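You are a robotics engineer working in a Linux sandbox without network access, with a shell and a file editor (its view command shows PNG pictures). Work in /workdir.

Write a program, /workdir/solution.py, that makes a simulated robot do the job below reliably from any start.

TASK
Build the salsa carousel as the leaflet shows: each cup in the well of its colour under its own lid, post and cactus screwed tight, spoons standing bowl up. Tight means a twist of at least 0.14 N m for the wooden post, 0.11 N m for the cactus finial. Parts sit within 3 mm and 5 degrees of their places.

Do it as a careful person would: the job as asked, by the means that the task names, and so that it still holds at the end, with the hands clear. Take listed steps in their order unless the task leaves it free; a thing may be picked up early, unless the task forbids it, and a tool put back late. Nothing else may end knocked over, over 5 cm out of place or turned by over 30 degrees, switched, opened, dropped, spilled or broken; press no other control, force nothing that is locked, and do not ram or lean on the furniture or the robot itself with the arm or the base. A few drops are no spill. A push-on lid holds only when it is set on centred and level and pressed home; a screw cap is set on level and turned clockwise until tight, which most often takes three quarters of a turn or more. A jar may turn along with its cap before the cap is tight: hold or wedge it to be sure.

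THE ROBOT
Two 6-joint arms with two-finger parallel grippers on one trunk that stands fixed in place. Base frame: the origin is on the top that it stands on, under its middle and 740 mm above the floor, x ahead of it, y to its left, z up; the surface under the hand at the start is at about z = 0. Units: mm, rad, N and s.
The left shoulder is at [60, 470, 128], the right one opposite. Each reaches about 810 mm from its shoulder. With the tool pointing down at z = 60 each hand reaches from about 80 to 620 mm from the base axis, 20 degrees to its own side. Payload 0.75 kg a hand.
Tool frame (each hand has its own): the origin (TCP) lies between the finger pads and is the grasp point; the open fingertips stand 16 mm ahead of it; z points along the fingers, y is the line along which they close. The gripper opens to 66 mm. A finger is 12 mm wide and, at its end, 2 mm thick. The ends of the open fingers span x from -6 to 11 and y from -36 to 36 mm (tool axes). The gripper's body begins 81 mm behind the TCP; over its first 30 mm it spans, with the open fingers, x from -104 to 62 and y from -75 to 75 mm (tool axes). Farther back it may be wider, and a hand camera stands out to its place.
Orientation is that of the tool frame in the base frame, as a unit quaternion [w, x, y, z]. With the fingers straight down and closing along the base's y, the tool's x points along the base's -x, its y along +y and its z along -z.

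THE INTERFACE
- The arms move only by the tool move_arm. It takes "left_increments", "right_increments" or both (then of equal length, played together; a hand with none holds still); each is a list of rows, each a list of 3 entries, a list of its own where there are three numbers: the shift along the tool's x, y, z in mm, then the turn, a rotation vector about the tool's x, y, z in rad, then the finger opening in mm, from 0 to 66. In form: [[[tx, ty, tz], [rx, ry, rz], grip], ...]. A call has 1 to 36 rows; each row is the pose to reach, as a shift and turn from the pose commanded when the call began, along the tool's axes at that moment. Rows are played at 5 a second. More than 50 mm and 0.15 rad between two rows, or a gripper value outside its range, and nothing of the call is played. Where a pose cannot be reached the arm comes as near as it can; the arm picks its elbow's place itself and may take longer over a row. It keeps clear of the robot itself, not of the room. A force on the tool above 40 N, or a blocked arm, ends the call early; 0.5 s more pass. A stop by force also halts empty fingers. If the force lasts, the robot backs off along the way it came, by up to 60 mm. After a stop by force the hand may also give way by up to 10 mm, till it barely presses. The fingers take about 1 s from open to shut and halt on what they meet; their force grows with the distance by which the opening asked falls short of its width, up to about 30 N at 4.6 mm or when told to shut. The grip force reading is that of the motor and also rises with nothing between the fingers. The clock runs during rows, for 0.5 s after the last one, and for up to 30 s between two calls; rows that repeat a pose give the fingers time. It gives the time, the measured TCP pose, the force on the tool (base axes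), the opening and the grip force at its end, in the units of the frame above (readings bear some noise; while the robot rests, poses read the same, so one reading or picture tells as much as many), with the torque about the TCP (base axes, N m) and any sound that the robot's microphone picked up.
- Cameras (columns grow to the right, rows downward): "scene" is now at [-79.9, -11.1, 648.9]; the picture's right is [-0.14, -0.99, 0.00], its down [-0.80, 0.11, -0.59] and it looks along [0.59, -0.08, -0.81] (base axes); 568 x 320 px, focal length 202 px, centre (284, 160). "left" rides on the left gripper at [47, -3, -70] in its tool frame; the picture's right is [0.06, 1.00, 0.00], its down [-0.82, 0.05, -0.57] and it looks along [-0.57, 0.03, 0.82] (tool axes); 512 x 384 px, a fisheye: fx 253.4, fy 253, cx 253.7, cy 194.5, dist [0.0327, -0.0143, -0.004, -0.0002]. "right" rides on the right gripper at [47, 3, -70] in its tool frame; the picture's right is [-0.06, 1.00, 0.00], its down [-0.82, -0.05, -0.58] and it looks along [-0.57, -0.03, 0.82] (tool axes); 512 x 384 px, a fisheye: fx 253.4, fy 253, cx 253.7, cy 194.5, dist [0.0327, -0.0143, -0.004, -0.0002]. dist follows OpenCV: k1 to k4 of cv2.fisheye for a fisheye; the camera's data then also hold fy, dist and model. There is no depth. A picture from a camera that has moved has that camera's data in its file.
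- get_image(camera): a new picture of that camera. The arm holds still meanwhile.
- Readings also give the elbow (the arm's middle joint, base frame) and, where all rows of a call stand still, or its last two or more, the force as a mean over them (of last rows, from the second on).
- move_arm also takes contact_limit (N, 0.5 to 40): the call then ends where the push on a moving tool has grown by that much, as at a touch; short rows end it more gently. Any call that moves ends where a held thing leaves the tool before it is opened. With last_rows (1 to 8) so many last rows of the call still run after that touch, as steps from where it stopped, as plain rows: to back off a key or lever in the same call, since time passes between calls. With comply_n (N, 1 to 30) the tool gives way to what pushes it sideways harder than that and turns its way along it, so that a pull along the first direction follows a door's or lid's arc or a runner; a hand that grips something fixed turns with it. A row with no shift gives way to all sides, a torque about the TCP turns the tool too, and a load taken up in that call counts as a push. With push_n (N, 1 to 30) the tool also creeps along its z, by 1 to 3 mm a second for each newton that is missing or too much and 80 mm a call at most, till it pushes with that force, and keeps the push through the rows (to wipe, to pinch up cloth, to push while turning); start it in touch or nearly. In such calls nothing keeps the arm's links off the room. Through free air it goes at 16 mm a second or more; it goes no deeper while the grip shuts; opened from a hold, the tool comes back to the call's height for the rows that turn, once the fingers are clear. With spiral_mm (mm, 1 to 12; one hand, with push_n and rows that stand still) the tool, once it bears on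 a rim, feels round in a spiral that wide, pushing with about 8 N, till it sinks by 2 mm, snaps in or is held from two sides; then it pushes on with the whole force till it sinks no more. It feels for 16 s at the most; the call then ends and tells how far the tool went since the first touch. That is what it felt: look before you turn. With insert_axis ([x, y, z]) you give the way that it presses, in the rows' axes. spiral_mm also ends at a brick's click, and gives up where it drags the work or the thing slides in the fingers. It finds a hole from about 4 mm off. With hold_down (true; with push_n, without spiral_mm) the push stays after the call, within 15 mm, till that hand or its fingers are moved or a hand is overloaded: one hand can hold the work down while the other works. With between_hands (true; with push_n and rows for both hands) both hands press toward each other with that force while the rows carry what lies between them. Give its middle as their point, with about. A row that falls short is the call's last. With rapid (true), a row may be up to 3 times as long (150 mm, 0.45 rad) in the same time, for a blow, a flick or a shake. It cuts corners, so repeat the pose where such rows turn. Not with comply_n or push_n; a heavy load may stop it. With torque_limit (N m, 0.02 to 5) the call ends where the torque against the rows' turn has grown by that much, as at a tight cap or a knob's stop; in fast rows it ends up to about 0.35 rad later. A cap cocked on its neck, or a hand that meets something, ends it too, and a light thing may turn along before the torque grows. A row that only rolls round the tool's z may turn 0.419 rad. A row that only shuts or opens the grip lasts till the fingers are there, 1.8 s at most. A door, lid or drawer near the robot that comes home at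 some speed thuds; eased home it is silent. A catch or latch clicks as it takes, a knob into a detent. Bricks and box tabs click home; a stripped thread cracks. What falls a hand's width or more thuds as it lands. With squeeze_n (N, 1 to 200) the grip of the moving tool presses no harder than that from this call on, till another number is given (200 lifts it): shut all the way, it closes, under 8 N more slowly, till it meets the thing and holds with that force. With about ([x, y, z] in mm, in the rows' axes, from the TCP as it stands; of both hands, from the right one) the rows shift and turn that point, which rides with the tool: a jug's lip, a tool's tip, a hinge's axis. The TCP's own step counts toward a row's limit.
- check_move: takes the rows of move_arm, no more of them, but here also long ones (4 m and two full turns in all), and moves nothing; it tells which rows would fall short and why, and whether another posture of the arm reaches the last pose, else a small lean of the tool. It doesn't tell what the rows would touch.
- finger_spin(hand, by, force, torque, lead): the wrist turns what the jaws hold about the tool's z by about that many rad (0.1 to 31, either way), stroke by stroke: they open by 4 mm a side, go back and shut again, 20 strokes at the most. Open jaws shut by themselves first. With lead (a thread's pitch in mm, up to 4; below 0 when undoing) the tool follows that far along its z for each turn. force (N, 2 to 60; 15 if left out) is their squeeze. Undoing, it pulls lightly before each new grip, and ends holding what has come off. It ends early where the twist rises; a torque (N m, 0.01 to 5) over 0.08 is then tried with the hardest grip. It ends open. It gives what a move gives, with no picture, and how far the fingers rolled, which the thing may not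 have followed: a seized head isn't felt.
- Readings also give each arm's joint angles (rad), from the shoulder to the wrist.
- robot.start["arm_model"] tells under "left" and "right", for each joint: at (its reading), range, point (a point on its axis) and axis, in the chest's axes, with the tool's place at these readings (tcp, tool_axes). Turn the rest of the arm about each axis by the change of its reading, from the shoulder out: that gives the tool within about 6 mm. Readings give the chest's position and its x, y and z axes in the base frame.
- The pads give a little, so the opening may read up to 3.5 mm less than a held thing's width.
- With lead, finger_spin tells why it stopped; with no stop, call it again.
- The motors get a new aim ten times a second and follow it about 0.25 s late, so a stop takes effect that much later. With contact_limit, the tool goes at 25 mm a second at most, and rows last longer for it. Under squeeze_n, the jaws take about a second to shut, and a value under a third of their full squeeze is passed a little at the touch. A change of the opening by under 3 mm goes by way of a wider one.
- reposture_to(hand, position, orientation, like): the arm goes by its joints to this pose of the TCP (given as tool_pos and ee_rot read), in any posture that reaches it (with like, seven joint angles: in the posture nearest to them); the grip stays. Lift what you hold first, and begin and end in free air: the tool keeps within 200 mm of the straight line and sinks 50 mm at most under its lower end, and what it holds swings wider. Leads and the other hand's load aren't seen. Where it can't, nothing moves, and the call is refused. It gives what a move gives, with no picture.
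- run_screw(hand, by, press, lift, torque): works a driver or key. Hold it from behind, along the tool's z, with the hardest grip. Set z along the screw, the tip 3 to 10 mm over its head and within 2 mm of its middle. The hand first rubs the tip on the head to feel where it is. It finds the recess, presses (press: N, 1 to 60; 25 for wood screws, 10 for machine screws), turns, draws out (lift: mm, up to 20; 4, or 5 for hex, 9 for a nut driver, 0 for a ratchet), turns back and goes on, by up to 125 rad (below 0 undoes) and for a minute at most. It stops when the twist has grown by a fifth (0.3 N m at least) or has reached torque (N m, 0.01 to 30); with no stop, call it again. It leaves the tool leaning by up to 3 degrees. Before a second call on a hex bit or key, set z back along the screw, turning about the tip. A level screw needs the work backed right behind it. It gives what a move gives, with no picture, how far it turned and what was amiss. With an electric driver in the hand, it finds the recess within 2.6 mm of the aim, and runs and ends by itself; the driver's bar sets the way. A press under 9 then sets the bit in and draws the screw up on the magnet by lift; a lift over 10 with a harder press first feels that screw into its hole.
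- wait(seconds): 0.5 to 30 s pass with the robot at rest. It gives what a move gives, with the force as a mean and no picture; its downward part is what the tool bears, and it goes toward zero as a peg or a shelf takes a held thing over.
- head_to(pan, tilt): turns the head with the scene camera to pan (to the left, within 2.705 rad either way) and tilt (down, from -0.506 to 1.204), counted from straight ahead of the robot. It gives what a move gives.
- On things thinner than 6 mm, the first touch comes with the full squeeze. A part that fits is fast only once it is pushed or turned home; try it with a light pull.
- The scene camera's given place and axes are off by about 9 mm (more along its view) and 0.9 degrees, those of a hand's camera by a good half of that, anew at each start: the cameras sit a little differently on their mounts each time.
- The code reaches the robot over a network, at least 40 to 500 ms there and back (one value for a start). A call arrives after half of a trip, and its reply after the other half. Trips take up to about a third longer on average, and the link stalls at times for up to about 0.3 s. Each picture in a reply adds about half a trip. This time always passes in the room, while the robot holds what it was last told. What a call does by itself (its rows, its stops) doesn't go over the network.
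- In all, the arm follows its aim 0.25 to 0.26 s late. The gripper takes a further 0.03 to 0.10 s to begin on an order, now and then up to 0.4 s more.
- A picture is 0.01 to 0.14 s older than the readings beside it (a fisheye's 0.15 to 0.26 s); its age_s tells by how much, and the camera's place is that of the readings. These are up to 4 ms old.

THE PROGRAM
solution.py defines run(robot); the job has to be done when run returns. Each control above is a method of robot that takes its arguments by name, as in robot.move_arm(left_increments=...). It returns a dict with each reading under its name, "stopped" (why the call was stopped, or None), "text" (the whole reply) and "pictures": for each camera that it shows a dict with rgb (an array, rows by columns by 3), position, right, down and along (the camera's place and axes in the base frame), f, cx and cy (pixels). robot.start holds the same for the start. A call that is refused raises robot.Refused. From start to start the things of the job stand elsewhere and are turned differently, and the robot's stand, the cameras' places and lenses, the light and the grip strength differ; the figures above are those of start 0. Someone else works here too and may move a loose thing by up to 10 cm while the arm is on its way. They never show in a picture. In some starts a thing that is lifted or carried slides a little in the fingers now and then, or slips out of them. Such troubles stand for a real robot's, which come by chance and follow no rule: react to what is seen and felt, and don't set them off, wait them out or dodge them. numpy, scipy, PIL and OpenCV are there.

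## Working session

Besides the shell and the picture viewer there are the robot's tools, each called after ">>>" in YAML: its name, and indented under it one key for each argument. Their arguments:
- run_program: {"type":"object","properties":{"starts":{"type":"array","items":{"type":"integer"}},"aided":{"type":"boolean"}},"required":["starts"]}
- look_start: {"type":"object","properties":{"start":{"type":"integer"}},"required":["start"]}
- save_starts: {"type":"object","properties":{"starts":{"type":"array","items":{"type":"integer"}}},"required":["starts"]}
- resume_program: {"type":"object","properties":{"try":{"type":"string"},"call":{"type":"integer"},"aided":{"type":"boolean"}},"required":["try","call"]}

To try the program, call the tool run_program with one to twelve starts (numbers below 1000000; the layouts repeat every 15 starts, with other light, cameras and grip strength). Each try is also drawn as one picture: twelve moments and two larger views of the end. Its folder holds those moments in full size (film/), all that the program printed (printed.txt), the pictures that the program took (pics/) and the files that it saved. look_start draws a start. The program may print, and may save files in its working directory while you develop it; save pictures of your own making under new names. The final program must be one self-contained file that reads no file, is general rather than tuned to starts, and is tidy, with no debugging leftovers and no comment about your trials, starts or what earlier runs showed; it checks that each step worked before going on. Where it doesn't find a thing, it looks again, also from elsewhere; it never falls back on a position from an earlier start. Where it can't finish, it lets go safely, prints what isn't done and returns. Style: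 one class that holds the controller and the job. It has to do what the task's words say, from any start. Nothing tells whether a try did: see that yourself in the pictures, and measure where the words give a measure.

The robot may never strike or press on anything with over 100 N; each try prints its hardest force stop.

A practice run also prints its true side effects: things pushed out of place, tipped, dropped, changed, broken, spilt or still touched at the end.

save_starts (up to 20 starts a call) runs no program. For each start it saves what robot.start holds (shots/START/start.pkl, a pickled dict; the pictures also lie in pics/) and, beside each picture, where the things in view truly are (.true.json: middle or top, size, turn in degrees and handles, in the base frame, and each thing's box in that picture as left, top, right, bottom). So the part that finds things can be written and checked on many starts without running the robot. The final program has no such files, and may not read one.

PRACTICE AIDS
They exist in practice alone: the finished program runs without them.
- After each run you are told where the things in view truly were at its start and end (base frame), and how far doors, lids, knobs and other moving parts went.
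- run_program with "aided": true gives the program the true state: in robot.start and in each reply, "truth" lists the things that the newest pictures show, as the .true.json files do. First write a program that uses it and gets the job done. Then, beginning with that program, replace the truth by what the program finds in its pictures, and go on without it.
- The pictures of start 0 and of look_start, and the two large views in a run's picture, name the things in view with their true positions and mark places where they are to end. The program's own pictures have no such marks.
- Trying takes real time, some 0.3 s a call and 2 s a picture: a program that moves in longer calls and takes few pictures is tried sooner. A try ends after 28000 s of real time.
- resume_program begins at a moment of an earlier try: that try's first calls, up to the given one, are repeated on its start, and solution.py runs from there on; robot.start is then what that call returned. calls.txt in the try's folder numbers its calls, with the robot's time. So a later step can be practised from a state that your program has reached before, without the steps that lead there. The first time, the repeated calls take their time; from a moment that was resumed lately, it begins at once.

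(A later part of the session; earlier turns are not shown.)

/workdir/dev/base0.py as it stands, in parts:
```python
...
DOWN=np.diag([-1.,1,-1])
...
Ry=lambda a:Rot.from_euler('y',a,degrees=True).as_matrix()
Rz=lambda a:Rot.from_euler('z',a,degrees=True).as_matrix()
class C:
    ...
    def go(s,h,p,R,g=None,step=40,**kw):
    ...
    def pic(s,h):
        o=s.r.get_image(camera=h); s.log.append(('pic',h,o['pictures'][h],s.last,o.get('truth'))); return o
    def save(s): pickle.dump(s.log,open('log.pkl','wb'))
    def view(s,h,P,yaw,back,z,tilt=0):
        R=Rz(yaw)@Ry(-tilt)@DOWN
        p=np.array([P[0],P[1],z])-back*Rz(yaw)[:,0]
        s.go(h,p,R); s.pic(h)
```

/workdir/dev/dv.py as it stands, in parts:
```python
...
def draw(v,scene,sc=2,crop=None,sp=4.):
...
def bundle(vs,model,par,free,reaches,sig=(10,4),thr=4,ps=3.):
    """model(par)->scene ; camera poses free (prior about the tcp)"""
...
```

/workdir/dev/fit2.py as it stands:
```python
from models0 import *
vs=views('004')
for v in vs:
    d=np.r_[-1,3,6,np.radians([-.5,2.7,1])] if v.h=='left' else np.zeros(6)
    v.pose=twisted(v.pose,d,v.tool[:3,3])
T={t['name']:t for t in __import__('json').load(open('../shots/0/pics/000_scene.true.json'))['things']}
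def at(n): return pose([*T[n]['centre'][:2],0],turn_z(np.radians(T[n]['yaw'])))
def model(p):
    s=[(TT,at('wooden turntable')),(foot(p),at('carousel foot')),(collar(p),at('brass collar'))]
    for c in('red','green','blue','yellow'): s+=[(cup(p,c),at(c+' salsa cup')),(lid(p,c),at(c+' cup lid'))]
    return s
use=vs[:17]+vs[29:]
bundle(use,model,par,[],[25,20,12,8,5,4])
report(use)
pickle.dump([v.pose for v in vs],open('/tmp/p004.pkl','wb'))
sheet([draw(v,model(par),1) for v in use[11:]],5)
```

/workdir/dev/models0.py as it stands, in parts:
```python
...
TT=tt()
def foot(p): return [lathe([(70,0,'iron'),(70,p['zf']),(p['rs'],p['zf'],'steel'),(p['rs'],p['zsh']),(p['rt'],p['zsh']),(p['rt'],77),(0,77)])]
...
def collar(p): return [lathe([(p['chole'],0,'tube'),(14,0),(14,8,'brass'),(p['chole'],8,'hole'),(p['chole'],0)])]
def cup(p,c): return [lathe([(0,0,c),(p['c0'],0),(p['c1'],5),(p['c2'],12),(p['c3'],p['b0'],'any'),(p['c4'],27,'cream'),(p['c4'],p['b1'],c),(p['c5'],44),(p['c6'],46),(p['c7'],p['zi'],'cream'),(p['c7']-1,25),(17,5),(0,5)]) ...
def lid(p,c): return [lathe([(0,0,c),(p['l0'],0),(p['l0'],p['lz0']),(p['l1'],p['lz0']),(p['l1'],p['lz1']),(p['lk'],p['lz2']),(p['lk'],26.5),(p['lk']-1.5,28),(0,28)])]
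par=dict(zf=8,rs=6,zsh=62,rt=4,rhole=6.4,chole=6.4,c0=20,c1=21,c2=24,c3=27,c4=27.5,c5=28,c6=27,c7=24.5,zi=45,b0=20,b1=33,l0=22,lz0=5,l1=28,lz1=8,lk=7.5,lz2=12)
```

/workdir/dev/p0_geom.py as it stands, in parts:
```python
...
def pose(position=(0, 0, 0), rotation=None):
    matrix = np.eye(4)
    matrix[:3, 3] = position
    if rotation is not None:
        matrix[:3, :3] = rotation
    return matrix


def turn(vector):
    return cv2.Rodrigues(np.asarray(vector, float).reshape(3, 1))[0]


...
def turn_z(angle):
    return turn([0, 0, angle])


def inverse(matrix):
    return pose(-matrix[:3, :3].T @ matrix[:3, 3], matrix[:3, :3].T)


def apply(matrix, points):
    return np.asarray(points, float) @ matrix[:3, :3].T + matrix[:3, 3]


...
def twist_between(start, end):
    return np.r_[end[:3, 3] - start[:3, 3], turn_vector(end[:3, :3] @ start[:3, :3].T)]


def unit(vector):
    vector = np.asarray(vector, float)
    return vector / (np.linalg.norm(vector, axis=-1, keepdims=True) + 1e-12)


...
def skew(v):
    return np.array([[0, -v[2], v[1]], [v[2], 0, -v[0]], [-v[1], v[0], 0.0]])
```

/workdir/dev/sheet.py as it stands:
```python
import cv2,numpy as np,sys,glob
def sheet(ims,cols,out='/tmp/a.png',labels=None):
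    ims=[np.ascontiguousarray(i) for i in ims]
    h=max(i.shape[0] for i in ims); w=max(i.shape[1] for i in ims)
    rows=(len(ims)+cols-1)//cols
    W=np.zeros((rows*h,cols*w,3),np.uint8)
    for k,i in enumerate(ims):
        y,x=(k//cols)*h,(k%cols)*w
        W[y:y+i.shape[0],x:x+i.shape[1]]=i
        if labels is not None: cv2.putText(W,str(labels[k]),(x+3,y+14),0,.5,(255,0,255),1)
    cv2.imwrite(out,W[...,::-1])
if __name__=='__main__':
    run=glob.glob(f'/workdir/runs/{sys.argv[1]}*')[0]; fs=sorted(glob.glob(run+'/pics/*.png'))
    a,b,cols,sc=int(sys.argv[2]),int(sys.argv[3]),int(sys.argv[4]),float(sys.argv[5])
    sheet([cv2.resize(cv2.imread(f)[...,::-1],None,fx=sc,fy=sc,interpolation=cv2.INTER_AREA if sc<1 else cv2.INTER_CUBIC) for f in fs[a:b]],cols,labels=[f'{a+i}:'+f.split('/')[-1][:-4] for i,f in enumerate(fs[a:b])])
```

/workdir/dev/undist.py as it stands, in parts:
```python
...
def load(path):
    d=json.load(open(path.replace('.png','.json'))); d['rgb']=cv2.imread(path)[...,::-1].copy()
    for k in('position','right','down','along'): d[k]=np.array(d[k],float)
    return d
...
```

View /tmp/a.png

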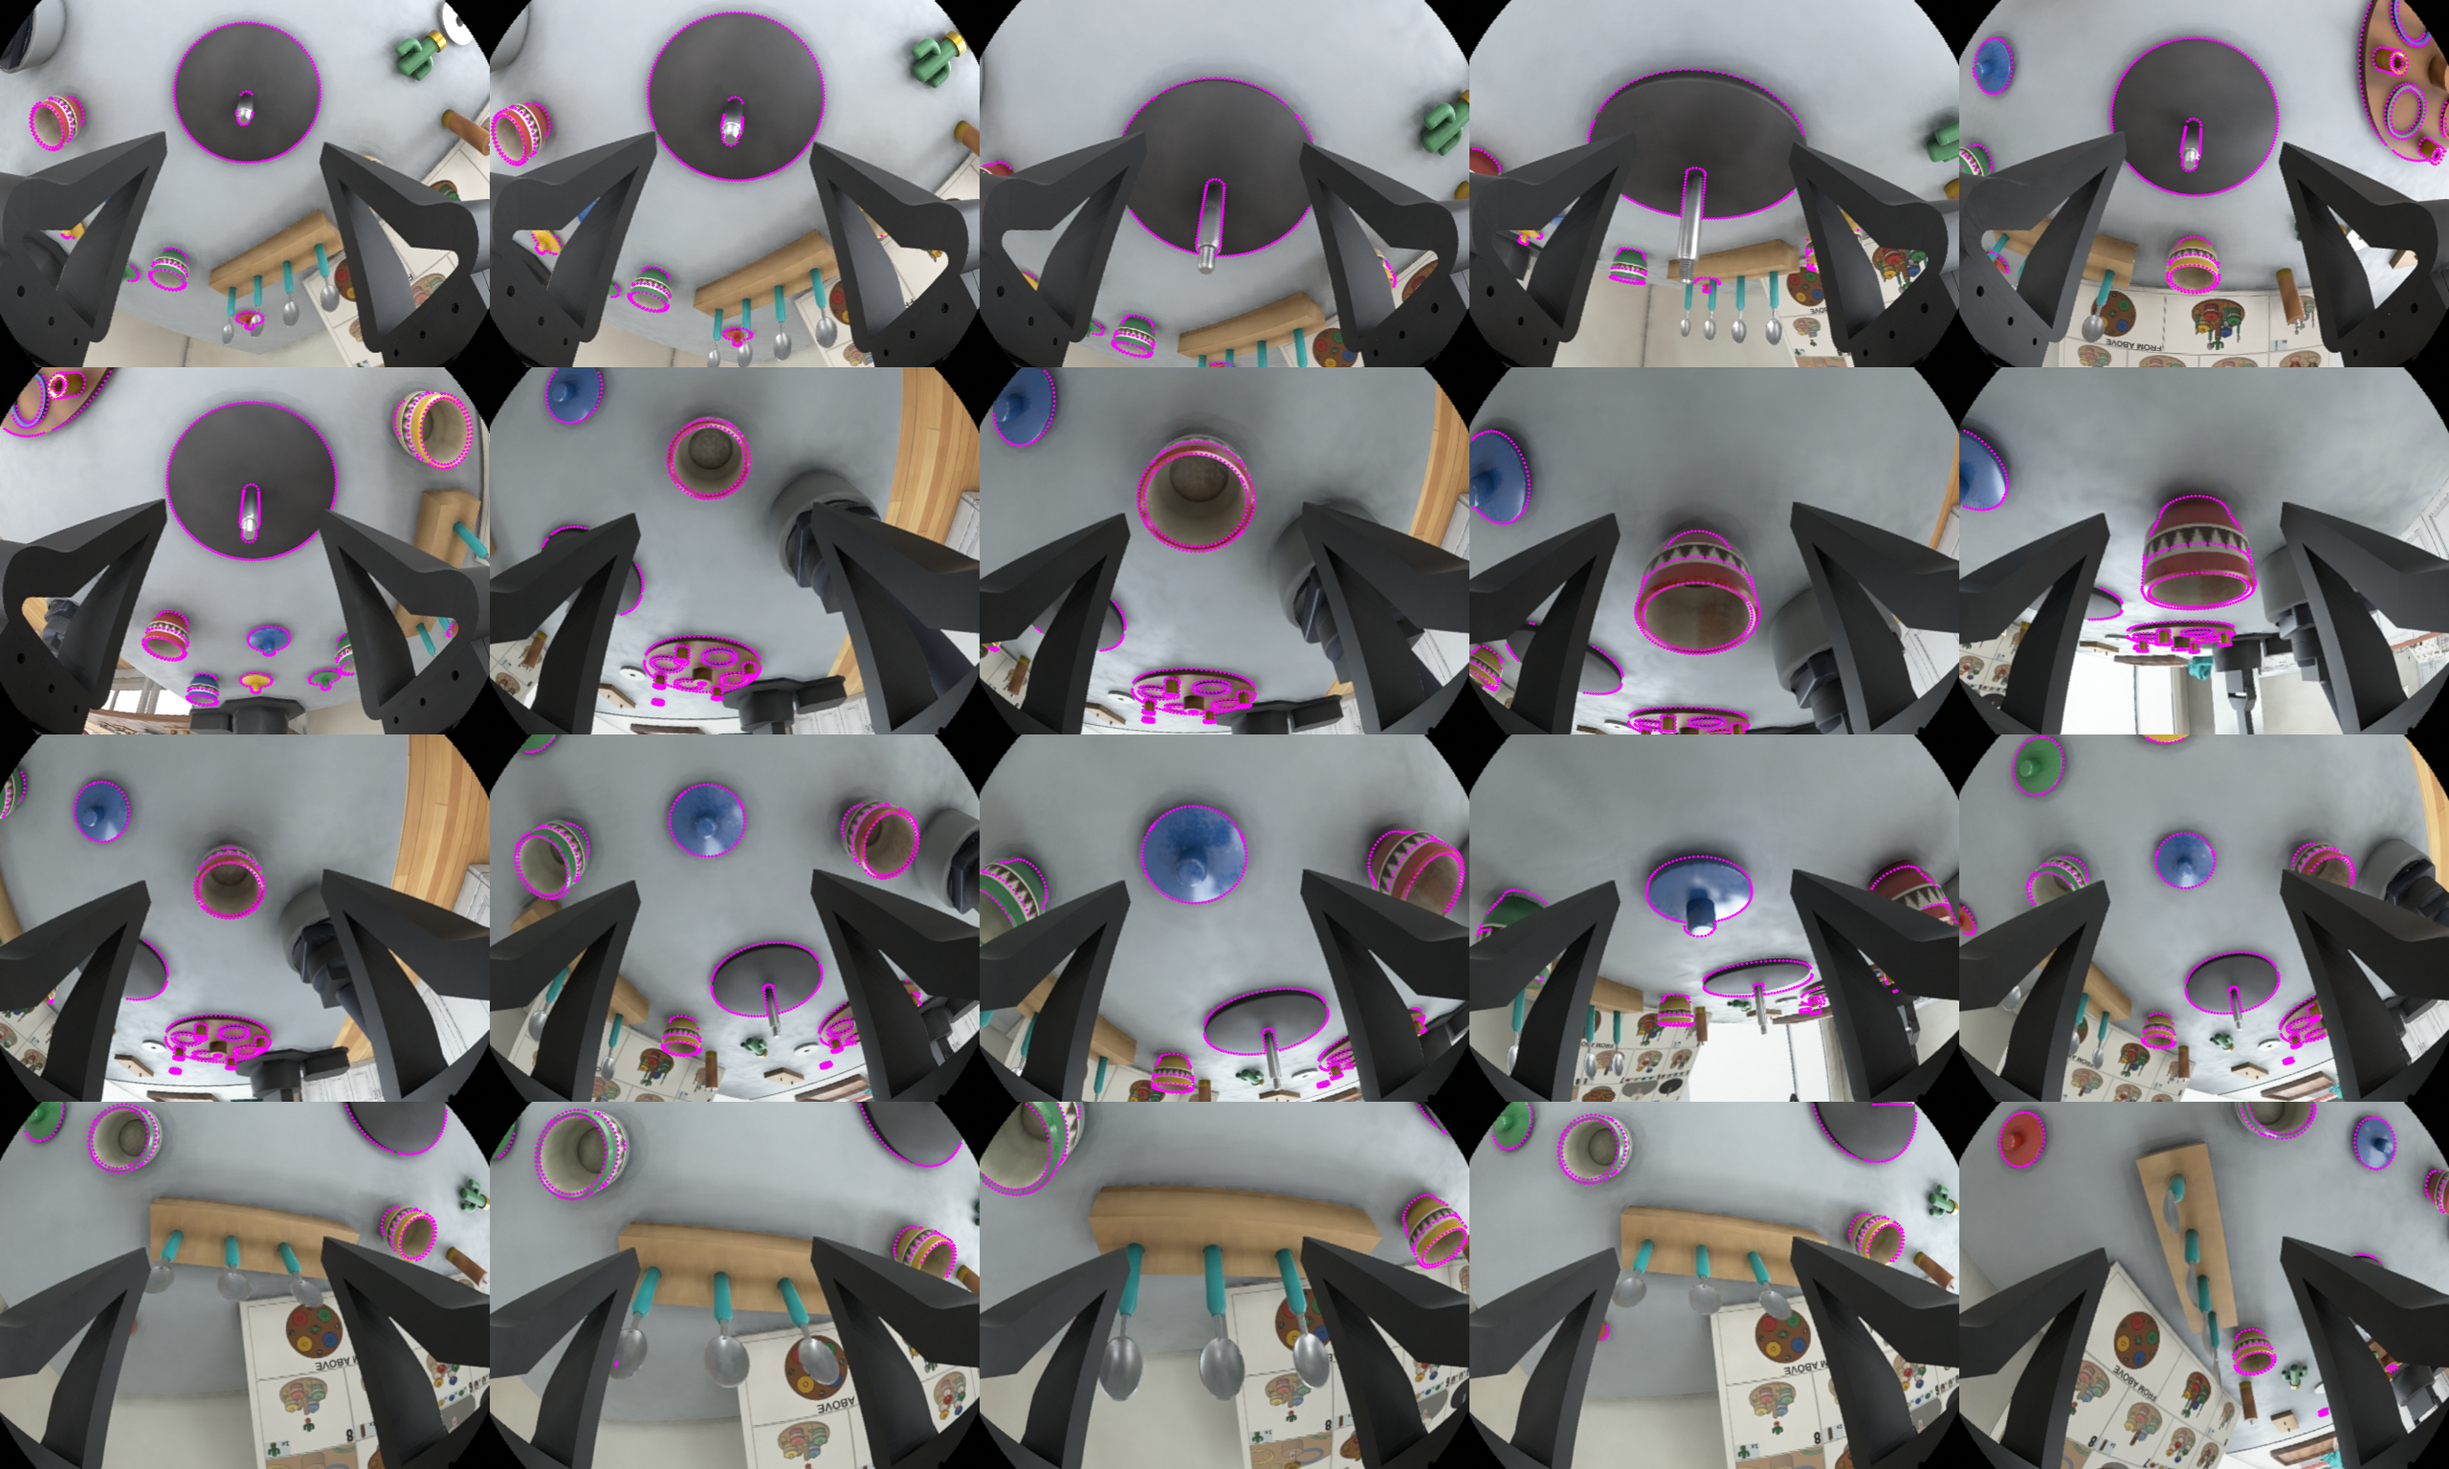

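```bash
cd /workdir/dev; cat >> fit2.py <<'EOF'
use=[v for v in use if v.res<1]
for v in use: v.prior=v.pose@inverse(v.pose0)@v.tool
T0=T
def model(p):
    def at(n): return pose([T[n]['centre'][0]+p[n+'x'],T[n]['centre'][1]+p[n+'y'],0],turn_z(np.radians(T[n]['yaw']+p['yaw'])))
    s=[(TT,at('wooden turntable')),(foot(p),at('carousel foot')),(collar(p),at('brass collar'))]
    for c in('red','green','blue','yellow'): s+=[(cup(p,c),at(c+' salsa cup')),(lid(p,c),at(c+' cup lid'))]
    return s
for n in T: par[n+'x']=par[n+'y']=0
par['yaw']=0
use=[v for v in vs[:17]+vs[29:]]
bundle(use,model,par,['zf','rs','zsh','rt','c0','c1','c2','c3','c4','c5','c6','c7','b0','b1','zi','l1','lz0','lz1','lk','lz2','yaw'],[5,3,3,2,2],ps=2)
pickle.dump([(v.h,v.q,v.tool,v.pose0,v.pose,v.sd,v.res,v.o[v.h+'_force']) for v in use],open('/tmp/k004.pkl','wb'))
sheet([draw(vs[i],[model(par)[j]],4,300) for i,j in ((14,1),(31,3),(32,3),(30,3),(36,8),(35,8))],3)
EOF
python3 fit2.py | tail -1
cat > kin.py <<'EOF'
from dv import *
am=pickle.load(open('../shots/0/start.pkl','rb'))['arm_model']
for s in (0,1,2,3):
  a=pickle.load(open(f'../shots/{s}/start.pkl','rb'))['arm_model']
  for h in('left','right'):
    P=np.array(a[h]['point']); print(np.linalg.norm(P[3]-P[1]),np.linalg.norm(P[5]-P[3]),np.linalg.norm(a[h]['tcp']-P[5]),np.linalg.norm(P[4]-P[3]))
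D=pickle.load(open('/tmp/k004.pkl','rb'))
def fk(h,q):
    a=am[h]; T=np.eye(4); ax=[];pt=[]
    for i in(0,1,3,4,5,6):
        w=np.array(a['axis'][i]); p=np.array(a['point'][i])+[0,0,127.9]; ax.append(T[:3,:3]@w); pt.append(apply(T,p))
        R=turn(unit(w)*(q[i]-a['at'][i])); T=T@pose(p-R@p,R)
    return T@pose(np.array(a['tcp'])+[0,0,127.9],np.array(a['tool_axes']).T),np.array(ax),np.array(pt)
for h,q,tool,p0,p,sd,res,F in D[::3]:
    t=twist_between(fk(h,q)[0],tool); print(h,t[:3],np.degrees(t[3:]),(inverse(tool)@p0)[:3,3])
EOF
python3 kin.py
```

```text
med 0.278 zf=6.86(0.06) rs=5.98(0.04) zsh=62.74(0.36) rt=3.76(0.11) c0=21.55(0.09) c1=21.46(0.43) c2=25.75(0.10) c3=28.26(0.71) c4=27.57(0.06) c5=27.89(0.04) c6=27.02(0.06) c7=23.95(0.03) b0=19.62(1.87) b1=36.97(0.08) zi=44.69(0.06) l1=27.66(0.05) lz0=4.16(0.15) lz1=7.41(0.12) lk=5.74(0.16) lz2=12.53(1.52) yaw=-0.23(0.01)
305.83788189169763 299.99234990246003 199.72776471988067 200.07293670059428
305.9330155442528 300.0024333234649 199.72668825172062 199.9081789222242
305.90578614991904 300.02214918235615 199.72566184644376 200.0578666286332
305.89862699920707 299.9368933625872 199.721355893655 199.96387173687148
305.8545732860635 300.01541627056434 199.8274505667327 200.03812136690348
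305.8932166622856 299.9513627240256 199.82204583078416 199.99672497318548
305.87713219526563 300.02858197178483 199.72826540076895 200.00252498406115
305.85274234507034 300.0986171244379 199.82046942192883 200.02222376526066
left [ 0.24  0.11 -0.12] [0.14 0.07 0.08] [ 47.62  -3.21 -68.87]
left [-0.03  0.5  -0.4 ] [ 0.09  0.04 -0.04] [ 47.78  -3.47 -69.27]
left [ 0.03 -0.27  0.07] [ 0.03  0.02 -0.04] [ 47.12  -2.86 -69.19]
left [0.06 0.13 0.02] [-0.01  0.09 -0.04] [ 46.62  -3.16 -68.64]
left [ 0.33 -0.06  0.86] [-0.15 -0.1  -0.06] [ 46.82  -2.9  -68.91]
left [ 0.21 -0.13  0.23] [-0.    0.09 -0.06] [ 47.71  -3.24 -69.29]
right [0.06 0.13 0.27] [ 0.18 -0.01 -0.1 ] [ 47.42   2.68 -69.84]
right [0.17 0.13 0.08] [ 0.01 -0.09  0.02] [ 47.3    2.56 -71.46]
right [0.14 0.34 0.56] [ 0.25  0.02 -0.02] [ 47.21   2.38 -69.97]
right [ 0.01 -0.03  0.24] [-0.03  0.01  0.01] [ 47.04   2.39 -69.66]
right [-0.55 -0.18 -0.17] [-0.1   0.07  0.07] [ 47.49   2.32 -70.27]
```

View /tmp/a.png

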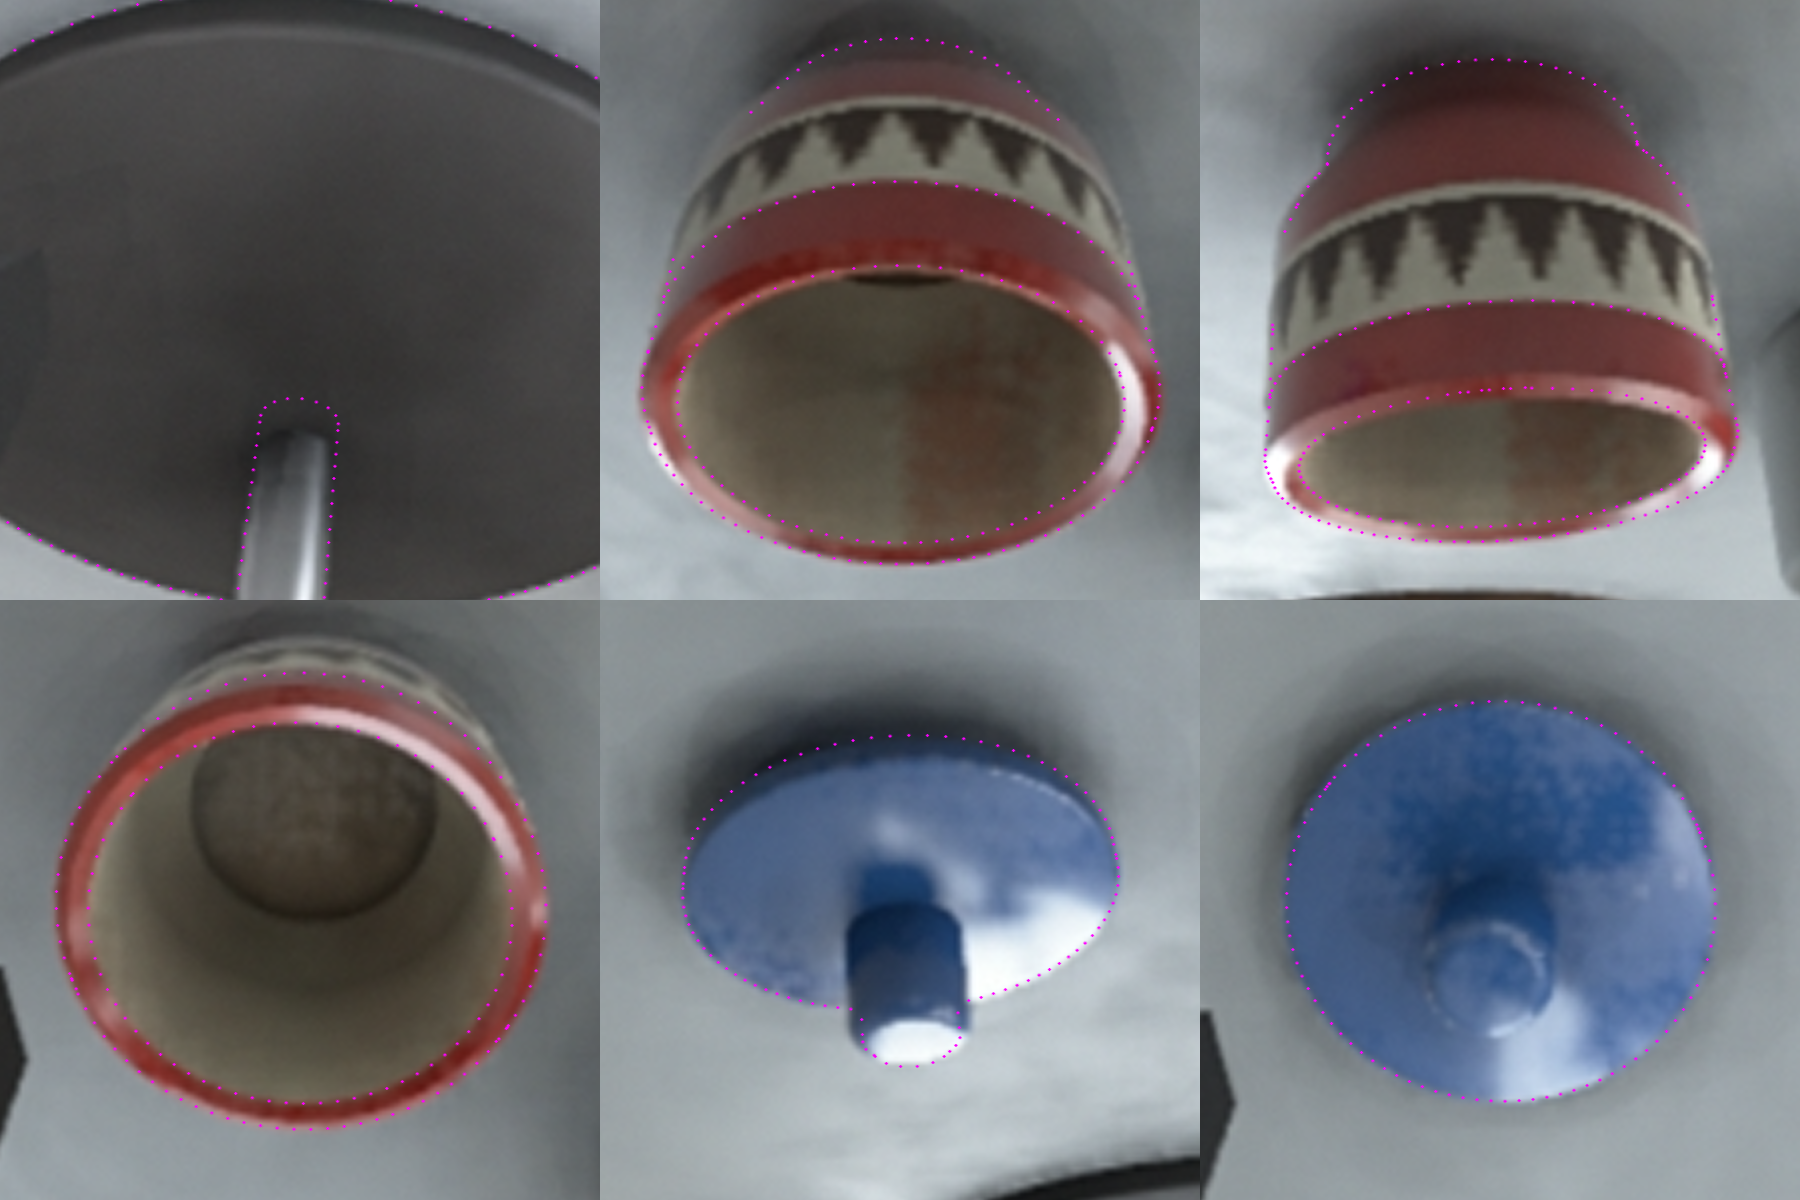

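```bash
cd /workdir/dev; cat >> kin.py <<'EOF'
print()
def cols(h,q,cam,which):
    T,ax,pt=fk(h,q); c=cam[:3,3]
    J=np.vstack([np.cross(ax,c-pt).T,ax.T])
    out=[J*np.radians(1)]
    R=T[:3,:3]; out.append(np.block([[R,0*R],[0*R,R*np.radians(.3)]])*np.r_[3,3,3,1,1,1])
    if 'base' in which: out.append(np.block([[np.eye(3)*3,-skew(c-pt[0])*.01],[np.zeros((3,3)),np.eye(3)*.01]]))
    if 'grav' in which:
        com=[(pt[1]+pt[2])/2,(pt[2]+pt[4])/2,pt[4]*.6+.4*T[:3,3]]; m=[.8,.8,.9]; first=[1,2,5]
        tau=np.array([sum(mm*np.cross(cc-pt[j],[0,0,-9.81])@ax[j]/1000 for cc,mm,f in zip(com,m,first) if j<=f) for j in range(6)])
        out.append((J*tau*np.radians(.5))[:,1:5])
    if 'link' in which: out.append(np.vstack([np.stack([unit(pt[2]-pt[1]),unit(pt[4]-pt[2]),ax[1]],1),np.zeros((3,3))])*2)
    if 'scale' in which: out.append(J*(q[[0,1,3,4,5,6]]-[1,0,1.7,0,1.2,0])*.01)
    return np.hstack(out)
for h in('left','right'):
  for which in((),('grav',),('base',),('link',),('scale',),('base','grav','link','scale')):
    A=[];y=[]
    for hh,q,tool,p0,p,sd,res,F in D:
        if hh!=h: continue
        A.append(cols(h,q,p0,which)); y.append(twist_between(p0,p))
    W=np.tile([2,2,2,300,300,300],len(A)); A=np.vstack(A); y=np.concatenate(y)
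    x=np.linalg.solve((A*W[:,None]**2).T@A+np.eye(A.shape[1])*.2,(A*W[:,None]**2).T@y); r=(y-A@x).reshape(-1,6)*[1,1,1,57.3,57.3,57.3]
    print(h,which,'rms',r.std(0)); print('    ',x)
  print(r)
EOF
python3 kin.py | tail -n +21
```

```text
left () rms [1.7  0.74 0.38 0.16 0.14 0.16]
     [-1.31  0.13  0.01  1.98  1.06 -1.16 -0.1   0.52 -2.03  2.7  -0.38  0.13]
left ('grav',) rms [1.69 0.74 0.39 0.16 0.14 0.16]
     [-1.31  0.15 -0.12  1.98  1.04 -1.16 -0.1   0.52 -2.07  2.7  -0.37  0.13 -0.01  0.08  1.8  -0.08]
left ('base',) rms [0.31 0.26 0.35 0.07 0.08 0.14]
     [-0.38  0.8  -0.27  2.13  1.21 -0.4  -0.24  0.32 -2.07  1.92 -0.22  0.16  1.44  1.05 -0.32 -1.07 -0.15  0.22]
left ('link',) rms [0.39 0.3  0.37 0.07 0.1  0.14]
     [-0.45  0.17 -0.07  2.35  1.1  -0.39 -0.21  0.39 -2.17  1.97 -0.33  0.25 -0.4  -0.23  3.15]
left ('scale',) rms [1.2  0.58 0.45 0.12 0.13 0.26]
     [-1.79  0.03  0.18  2.11  1.06 -1.41 -0.39  0.48 -2.04  2.4  -0.44  0.08  7.6  -0.12 -0.29 -4.26 -0.1   0.35]
left ('base', 'grav', 'link', 'scale') rms [0.28 0.25 0.32 0.07 0.08 0.12]
     [-0.32  0.95 -0.56  2.16  1.2  -0.39 -0.24  0.33 -2.02  1.93 -0.15  0.17  0.85  1.43 -0.18 -1.34 -0.37  0.19  0.06  0.11  0.34 -0.76  0.13  0.74  0.62 -1.08 -0.58 -0.11 -1.76 -0.36 -0.07]
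[[ 0.26 -0.26 -0.17 -0.07  0.02  0.1 ]
 [ 0.5   0.07  0.81 -0.04  0.14  0.02]
 [-0.27 -0.21  0.31 -0.08 -0.16  0.03]
 [-0.34  0.1  -0.59 -0.01 -0.05 -0.1 ]
 [-0.13 -0.06 -0.22 -0.01 -0.01  0.02]
 [-0.02  0.2   0.14 -0.03 -0.09 -0.02]
 [ 0.07 -0.51 -0.06  0.05 -0.01 -0.19]
 [-0.11  0.32 -0.03 -0.03 -0.05 -0.07]
 [-0.05  0.26 -0.19 -0.02  0.09  0.03]
 [ 0.23  0.15  0.27  0.07  0.1   0.02]
 [ 0.16  0.21 -0.15 -0.02  0.08 -0.03]
 [-0.4  -0.01  0.23  0.1  -0.03 -0.01]
 [ 0.07 -0.26  0.32  0.08 -0.   -0.02]
 [ 0.26 -0.38  0.16  0.1   0.08  0.1 ]
 [-0.31 -0.1  -0.37 -0.05 -0.05  0.28]
 [ 0.47  0.09 -0.28 -0.1  -0.1  -0.28]
 [-0.38  0.41 -0.2  -0.1  -0.02  0.16]]
right () rms [0.84 2.35 1.39 0.22 0.22 0.08]
     [ 0.29 -0.98  0.48  2.69 -0.94  1.93 -2.25  0.17  3.41 -2.2  -1.78  0.79]
right ('grav',) rms [0.95 2.18 0.99 0.27 0.22 0.09]
     [ 0.23 -1.19 -1.79  2.6  -1.09  1.89 -2.2   0.37  3.3  -2.46 -1.63  0.8   0.06  1.34  2.79  3.17]
right ('base',) rms [0.45 0.56 0.54 0.12 0.16 0.09]
     [-0.43 -0.04 -0.66  2.28 -1.34  1.3  -1.51  0.15  2.8  -2.59 -0.27  0.57 -2.77 -0.59 -0.01 -0.04  0.45 -0.25]
right ('link',) rms [0.68 1.22 0.6  0.15 0.21 0.07]
     [-1.4   0.18 -1.03  2.37 -0.98  0.56 -1.75  0.08  1.72 -3.26 -0.47  0.23 -3.2  -2.2   5.77]
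right ('scale',) rms [1.14 1.26 0.75 0.22 0.21 0.23]
     [ 0.2  -0.63  0.43  2.66 -1.26  2.1  -1.53 -0.01  2.99 -2.15 -1.32  0.71  1.82 -1.13 -1.77 -1.3  -1.44 -0.72]
right ('base', 'grav', 'link', 'scale') rms [0.43 0.31 0.39 0.09 0.14 0.07]
     [-0.55  0.12 -1.96  2.33 -0.91  1.16 -1.54  0.21  2.06 -2.5  -0.3   0.48 -2.09 -0.44 -0.62 -0.03  0.4  -0.31  0.16  0.17 -0.78 -0.66 -1.6  -1.97  1.08  0.17 -0.92  0.74 -0.52 -0.14 -0.02]
[[-0.35 -0.53  0.33 -0.02 -0.17  0.01]
 [-0.08  0.22  0.18  0.06 -0.1   0.03]
 [ 0.33  0.35  0.38 -0.01  0.16  0.01]
 [ 0.73 -0.19 -0.39  0.23 -0.01 -0.11]
 [-0.63  0.05 -0.18  0.11 -0.14  0.04]
 [-0.13  0.32  0.61 -0.05  0.07  0.01]
 [-0.06  0.01  0.38 -0.1   0.2  -0.01]
 [-0.45 -0.15 -0.07 -0.07  0.05 -0.13]
 [ 0.29  0.3  -0.28  0.01  0.03  0.1 ]
 [-0.67  0.01 -0.3  -0.02 -0.18  0.05]
 [ 0.19  0.43 -0.02 -0.02 -0.05 -0.09]
 [ 0.81 -0.6  -0.58  0.11  0.26  0.1 ]
 [-0.12 -0.33 -0.6   0.05 -0.16 -0.04]
 [ 0.11  0.1   0.53 -0.11  0.13  0.06]]
```

```bash
cd /workdir; cat dev/base0.py > solution.py; cat >> solution.py <<'EOF'
def hold(c,h,g=None,n=3):
    if g is not None: c.g[h]=g
    o=c.r.move_arm(**{h+'_increments':[[[0,0,0],[0,0,0],c.g[h]]]*n}); c.last=o; c.log.append(('hold',h,*c.cmd[h],o)); return o
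def run(robot):
    c=C(robot)
    rng=np.random.default_rng(0)
    c.go('right',[300,-300,250],DOWN)
    for h,P in(('left',(284,300)),('right',(272,-280))):
        for yaw in (-120,-60,0,60,110):
            c.go(h,[*P,150],Rz(yaw if h=='left' else -yaw)@DOWN); hold(c,h); c.pic(h)
        c.go(h,[*P,150],DOWN)
    for h,P in(('left',(250,560,130)),('right',(450,-520,130))):
        c.go(h,P,DOWN)
        for g in (66,52,38,24,10,0,66):
            hold(c,h,g,6); c.pic(h)
    h='left'
    for yaw,back,z,tilt in [(0,0,140,0),(0,30,100,0),(0,55,60,25),(0,55,140,0),(70,45,100,0),(70,55,60,25),(70,55,150,0)]:
        c.view(h,(210,490),yaw,back,z,tilt); hold(c,h); c.pic(h)
    c.go('left',[400,440,200],DOWN)
    for yaw,back,z,tilt in [(0,0,180,0),(0,40,140,0),(0,55,110,25),(0,55,180,0)]:
        R=Rz(yaw)@Ry(-tilt)@DOWN; c.go(h,np.array([480,440,z])-back*Rz(yaw)[:,0],R); hold(c,h); c.pic(h)
    c.go('left',[300,300,250],DOWN)
    for h,P,yaw in(('left',(280,150,180),-55),('right',(280,-100,200),55)):
        R=Rz(yaw)@DOWN; p=np.array(P,float); c.go(h,p,R); hold(c,h); hold(c,h,n=10)
        for k in range(40):
            p=p+rng.normal(size=3)*rng.choice([1,3,8])+(np.array(P)-p)*.1; c.go(h,p,R); hold(c,h,n=1)
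        c.go(h,[300,300*(1 if h=='left' else -1),250],DOWN)
    c.save()
EOF
```

```text
(no output)
```

>>> run_program:
  starts: [1]

```text
start 1: the program ran to its end; ended at 297 s after 273 calls; force stops 0; side effects: none; picture: runs/005_start1/film.png
truly, at the start (base frame, mm): carousel foot middle [331.0, 73.0, 39.0], turned 169.0 degrees; glide ring middle [339.0, 501.0, 4.0], turned 4.0 degrees; brass collar middle [147.0, 114.0, 4.0], turned 0.0 degrees; wooden turntable middle [284.0, 300.0, 17.0], turned -76.0 degrees; red salsa cup middle [272.0, -307.0, 23.0], turned -168.0 degrees; red cup lid middle [333.0, -187.0, 14.0], turned 33.0 degrees; yellow salsa cup middle [139.0, -59.0, 23.0], turned -171.0 degrees; yellow cup lid middle [263.0, -458.0, 14.0], turned -168.0 degrees; blue salsa cup middle [168.0, -364.0, 23.0], turned 0.0 degrees; blue cup lid middle [312.0, -63.0, 14.0], turned -102.0 degrees; green salsa cup middle [34.0, -228.0, 23.0], turned -99.0 degrees; green cup lid middle [373.0, -401.0, 14.0], turned 157.0 degrees; salsa spoon middle [426.0, -91.0, 66.0], turned -80.0 degrees; salsa spoon middle [435.0, -140.0, 66.0], turned -80.0 degrees; salsa spoon middle [443.0, -189.0, 66.0], turned -80.0 degrees; salsa spoon middle [452.0, -238.0, 66.0], turned -80.0 degrees
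truly, at the end (base frame, mm): carousel foot middle [331.0, 73.0, 39.0], turned 169.0 degrees; glide ring middle [339.0, 501.0, 4.0], turned 4.0 degrees; brass collar middle [147.0, 114.0, 4.0], turned 0.0 degrees; wooden turntable middle [284.0, 300.0, 17.0], turned -76.0 degrees; red salsa cup middle [272.0, -307.0, 23.0], turned -168.0 degrees; red cup lid middle [333.0, -187.0, 14.0], turned 33.0 degrees; yellow salsa cup middle [139.0, -59.0, 23.0], turned -171.0 degrees; yellow cup lid middle [263.0, -458.0, 14.0], turned -168.0 degrees; blue salsa cup middle [168.0, -364.0, 23.0], turned 0.0 degrees; blue cup lid middle [312.0, -63.0, 14.0], turned -102.0 degrees; green salsa cup middle [34.0, -228.0, 23.0], turned -99.0 degrees; green cup lid middle [373.0, -401.0, 14.0], turned 157.0 degrees; salsa spoon middle [426.0, -91.0, 66.0], turned -80.0 degrees; salsa spoon middle [435.0, -140.0, 66.0], turned -80.0 degrees; salsa spoon middle [443.0, -189.0, 66.0], turned -80.0 degrees; salsa spoon middle [452.0, -238.0, 66.0], turned -80.0 degrees
ght [ 278. -112.  201.] err [ 0.2  2.  -4.8] [-0.7  0.3  0. ] None []
right [ 277. -111.  189.] err [ 0.9  0.7 -1.3] [-0.4 -0.1  0. ] None []
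right [ 279. -109.  192.] err [-0.9 -0.9 -2. ] [-0.4 -0.1  0. ] None []
right [ 287. -105.  197.] err [-1.5 -0.9 -0.2] [ 0.  -0.3 -0.1] None []
right [ 285. -116.  206.] err [ 1.   4.  -4.6] [-0.3 -0.  -0.1] None []
right [ 284. -115.  204.] err [ 1.3  1.9 -3.3] [-0.4  0.  -0.1] None []
right [ 286. -114.  202.] err [-0.2  0.9 -1.6] [-0.4  0.  -0.1] None []
right [ 284. -108.  203.] err [ 0.5 -2.3 -0.5] [-0.  -0.2  0. ] None []
right [ 283. -109.  202.] err [ 1.5 -0.8  2.1] [-0.  -0.2 -0.1] None []
right [ 282. -109.  206.] err [ 1.1 -1.9 -2.6] [-0.3 -0.  -0.1] None []
right [ 278. -110.  204.] err [ 2.5  0.  -2.6] [-0.4  0.  -0.1] None []
right [ 273. -114.  191.] err [ 2.9  1.1 -4.2] [-0.6  0.2 -0.1] None []
right [ 280. -106.  188.] err [-1.1 -2.6  0.8] [-0.2 -0.2 -0.1] None []
right [ 276. -107.  193.] err [ 1.  -1.7 -3.5] [-0.4  0.  -0.1] None []
right [277. -99. 192.] err [-0.2 -1.9  0.5] [ 0.  -0.3  0. ] None []
right [275. -95. 193.] err [ 0.7 -2.3  1. ] [ 0.  -0.3 -0.1] None []
right [ 271. -102.  218.] err [ 1.6  0.2 -9.7] [-1.1  0.4 -0.1] None []
right [ 266. -104.  218.] err [ 2.3  1.5 -4.3] [-0.6  0.2 -0.1] None []
right [264. -93. 224.] err [-0.2 -2.   1. ] [ 0.  -0.3  0. ] None []
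right [264. -96. 220.] err [-0.7  1.5 -0.1] [-0.3 -0.   0. ] None []
right [261. -93. 223.] err [ 0.5 -1.8 -2.3] [-0.3 -0.  -0.1] None []
right [ 253. -108.  213.] err [ 1.5  1.4 -3.1] [-0.7  0.  -0.1] None []
right [ 231. -116.  222.] err [ 1.2  3.2 -3.1] [-0.2 -0.1  0. ] None []
right [ 239. -116.  225.] err [-2.2  0.  -3.5] [-0.5 -0.1 -0.1] None []
right [ 243. -116.  230.] err [-2.9 -0.5  0.5] [ 0.  -0.3  0. ] None []
right [ 237. -113.  227.] err [-0.  -0.9  4.4] [ 0.3 -0.4  0. ] None []
right [ 250. -119.  230.] err [-1.7 -0.9  1. ] [ 0.2 -0.3 -0.2] None []
right [ 248. -115.  221.] err [ 1.5 -1.1  5.2] [ 0.5 -0.5 -0.1] None []
right [ 258. -116.  217.] err [-2.4 -1.4  3.3] [ 0.2 -0.3 -0.1] None []
right [ 260. -114.  216.] err [-3.  -2.   0.3] [-0.2 -0.1  0. ] None []
right [ 261. -113.  213.] err [-3.2 -2.1  2. ] [-0.2 -0.2  0. ] None []
right [ 285. -104.  206.] err [-2.  -2.7  1.3] [ 0.  -0.3 -0.2] None []
right [ 281. -106.  205.] err [ 1.8 -0.4  0. ] [-0.3 -0.  -0.1] None []
right [ 275. -116.  216.] err [ 2.9  2.2 -3.9] [-0.3 -0.  -0.1] None []
right [ 300. -300.  250.] err [ 1.8  2.7 -1.3] [0.2 0.1 0.2] None []
```

```bash
cd /workdir; python3 dev/sheet.py 005 13 45 8 0.5
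```

```text
(no output)
```

View /tmp/a.png

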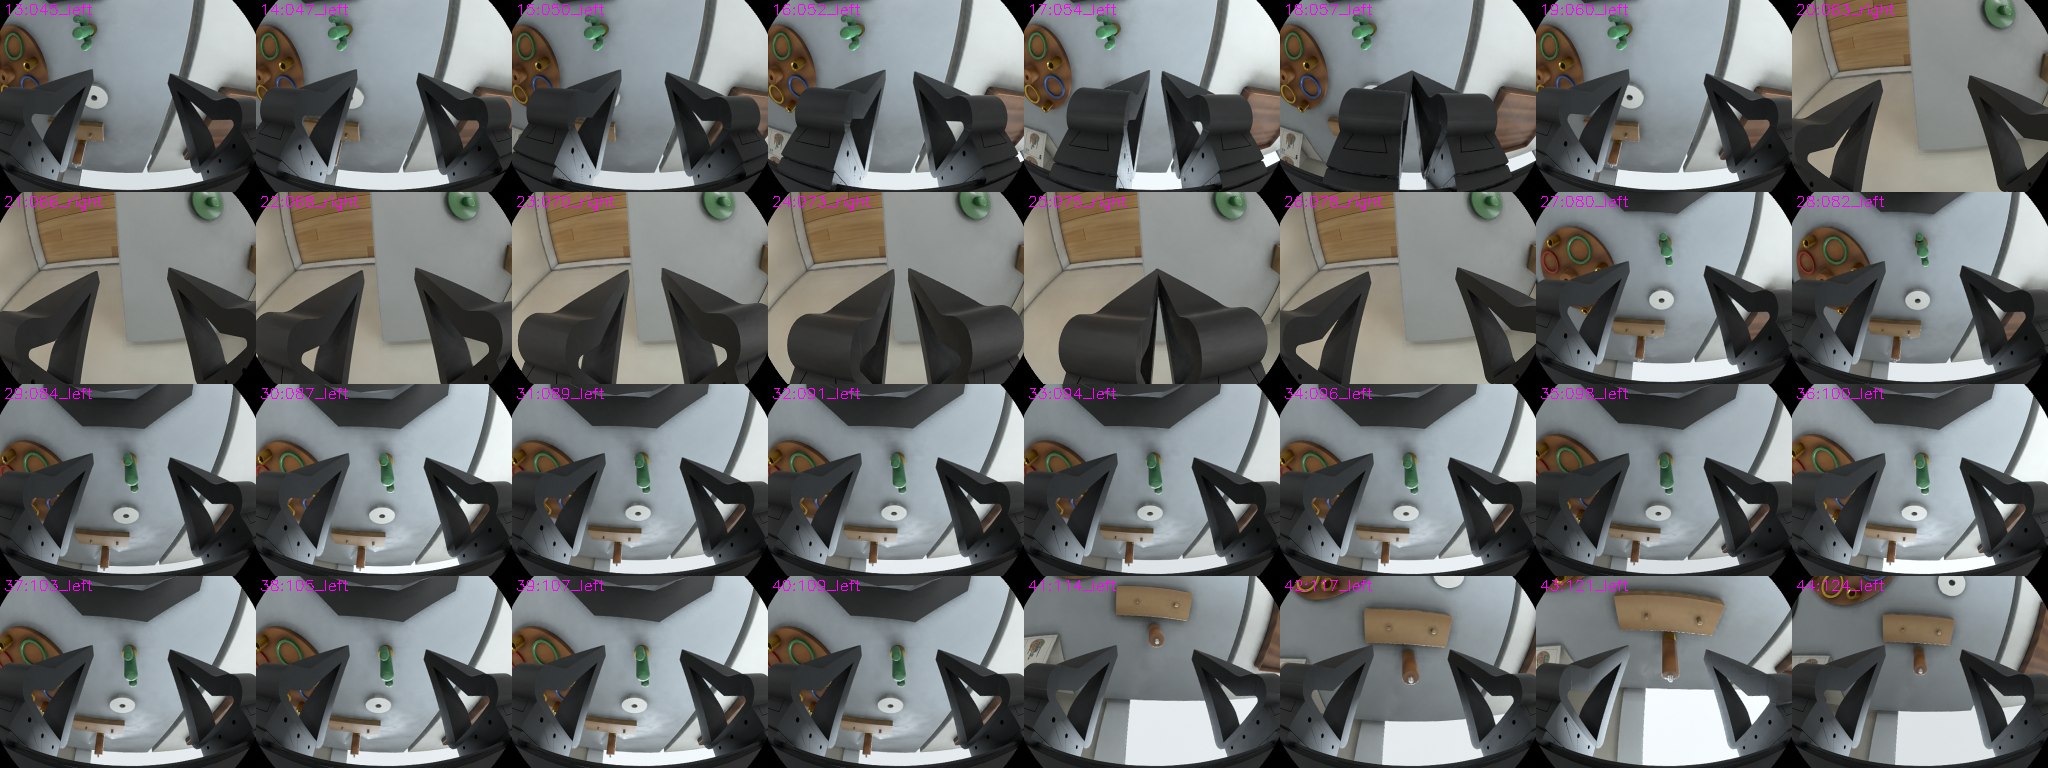

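```bash
cd /workdir; sed -n 14,32p runs/005*/printed.txt | cut -c1-330; cat > /tmp/z.py <<'EOF'
import sys; sys.path.insert(0,'dev')
from sheet import *
fs=sorted(glob.glob('runs/005_start1/pics/*.png'))
sheet([cv2.resize((255*(cv2.imread(fs[i])[100:,:,::-1]/255.)**.6).astype(np.uint8),None,fx=2,fy=2,interpolation=cv2.INTER_CUBIC) for i in (20,22,24,17)],2)
EOF
python3 /tmp/z.py
```

```text
left [250. 560. 130.] err [-2.  -3.3 -3.7] [-1.1 -0.1  0.1] None []
right [ 450. -520.  130.] err [-4.4  2.3 -3.2] [ 0.7  0.5 -0.3] None []
left [210. 490. 140.] err [ 1.4  0.2 -0.6] [-0.9 -0.5  0. ] None []
left [180. 490. 100.] err [ 0.9 -2.5  0.3] [-1.  -0.1 -0.1] None []
left [155. 490.  60.] err [22.2 -2.  33.9] [-0.7 21.1 -0.3] None ["left hand out of reach, approached as far as the arm can: row 1 (row 1: the arm would meet the robot's body; short by 4.0 mm and 0.035 rad)"]
left [155. 490. 140.] err [ 22.   -2.  -46.5] [-0.7 -4.  -0.1] None ["left hand out of reach, approached as far as the arm can: row 1 (row 1: the arm would meet the robot's body; short by 26.0 mm and 0.035 rad)"]
left [195. 448. 100.] err [-17.7  38.9  -6.8] [  1.5  -4.1 -66.6] None ["left hand out of reach, approached as far as the arm can: row 1 (row 1: the arm would meet the robot's body; short by 3.0 mm and 0.07 rad)"]
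left [191. 438.  60.] err [-14.5  48.2  32.9] [-14.3  17.2 -66.1] None ["left hand out of reach, approached as far as the arm can: row 1 (row 1: the arm would meet the robot's body; short by 7.0 mm and 0.14 rad)"]
left [191. 438. 150.] err [-14.6  48.1 -57.3] [  1.5  -4.  -66.6] None ["left hand out of reach, approached as far as the arm can: row 1 (row 1: the arm would meet the robot's body; short by 9.0 mm and 0.122 rad)"]
left [400. 440. 200.] err [-2.  -0.9 -1.8] [0.  0.1 0.3] None []
left [480. 440. 180.] err [-3.6 -1.  -1.4] [0.  0.3 0.2] None []
left [440. 440. 140.] err [ 1.2  1.3 -5.9] [0.1 1.1 0.2] None []
left [425. 440. 110.] err [ 0.3  1.7 -4.2] [-0.1  1.2  0.3] None []
left [425. 440. 180.] err [-2.   0.2 -1.3] [0.3 0.1 0. ] None []
left [300. 300. 250.] err [ 0.1 -0.6 -8. ] [1. 1. 0.] None []
left [280. 150. 180.] err [-0.5  3.7 -4.6] [1.3 0.2 0.6] None []
left [280. 150. 181.] err [ 0.3  2.2 -5.4] [1.1 0.2 0.6] None []
left [280. 150. 182.] err [ 1.1  1.6 -6. ] [1.  0.1 0.6] None []
left [281. 150. 180.] err [ 0.2  2.1 -4.4] [1.  0.1 0.6] None []
```

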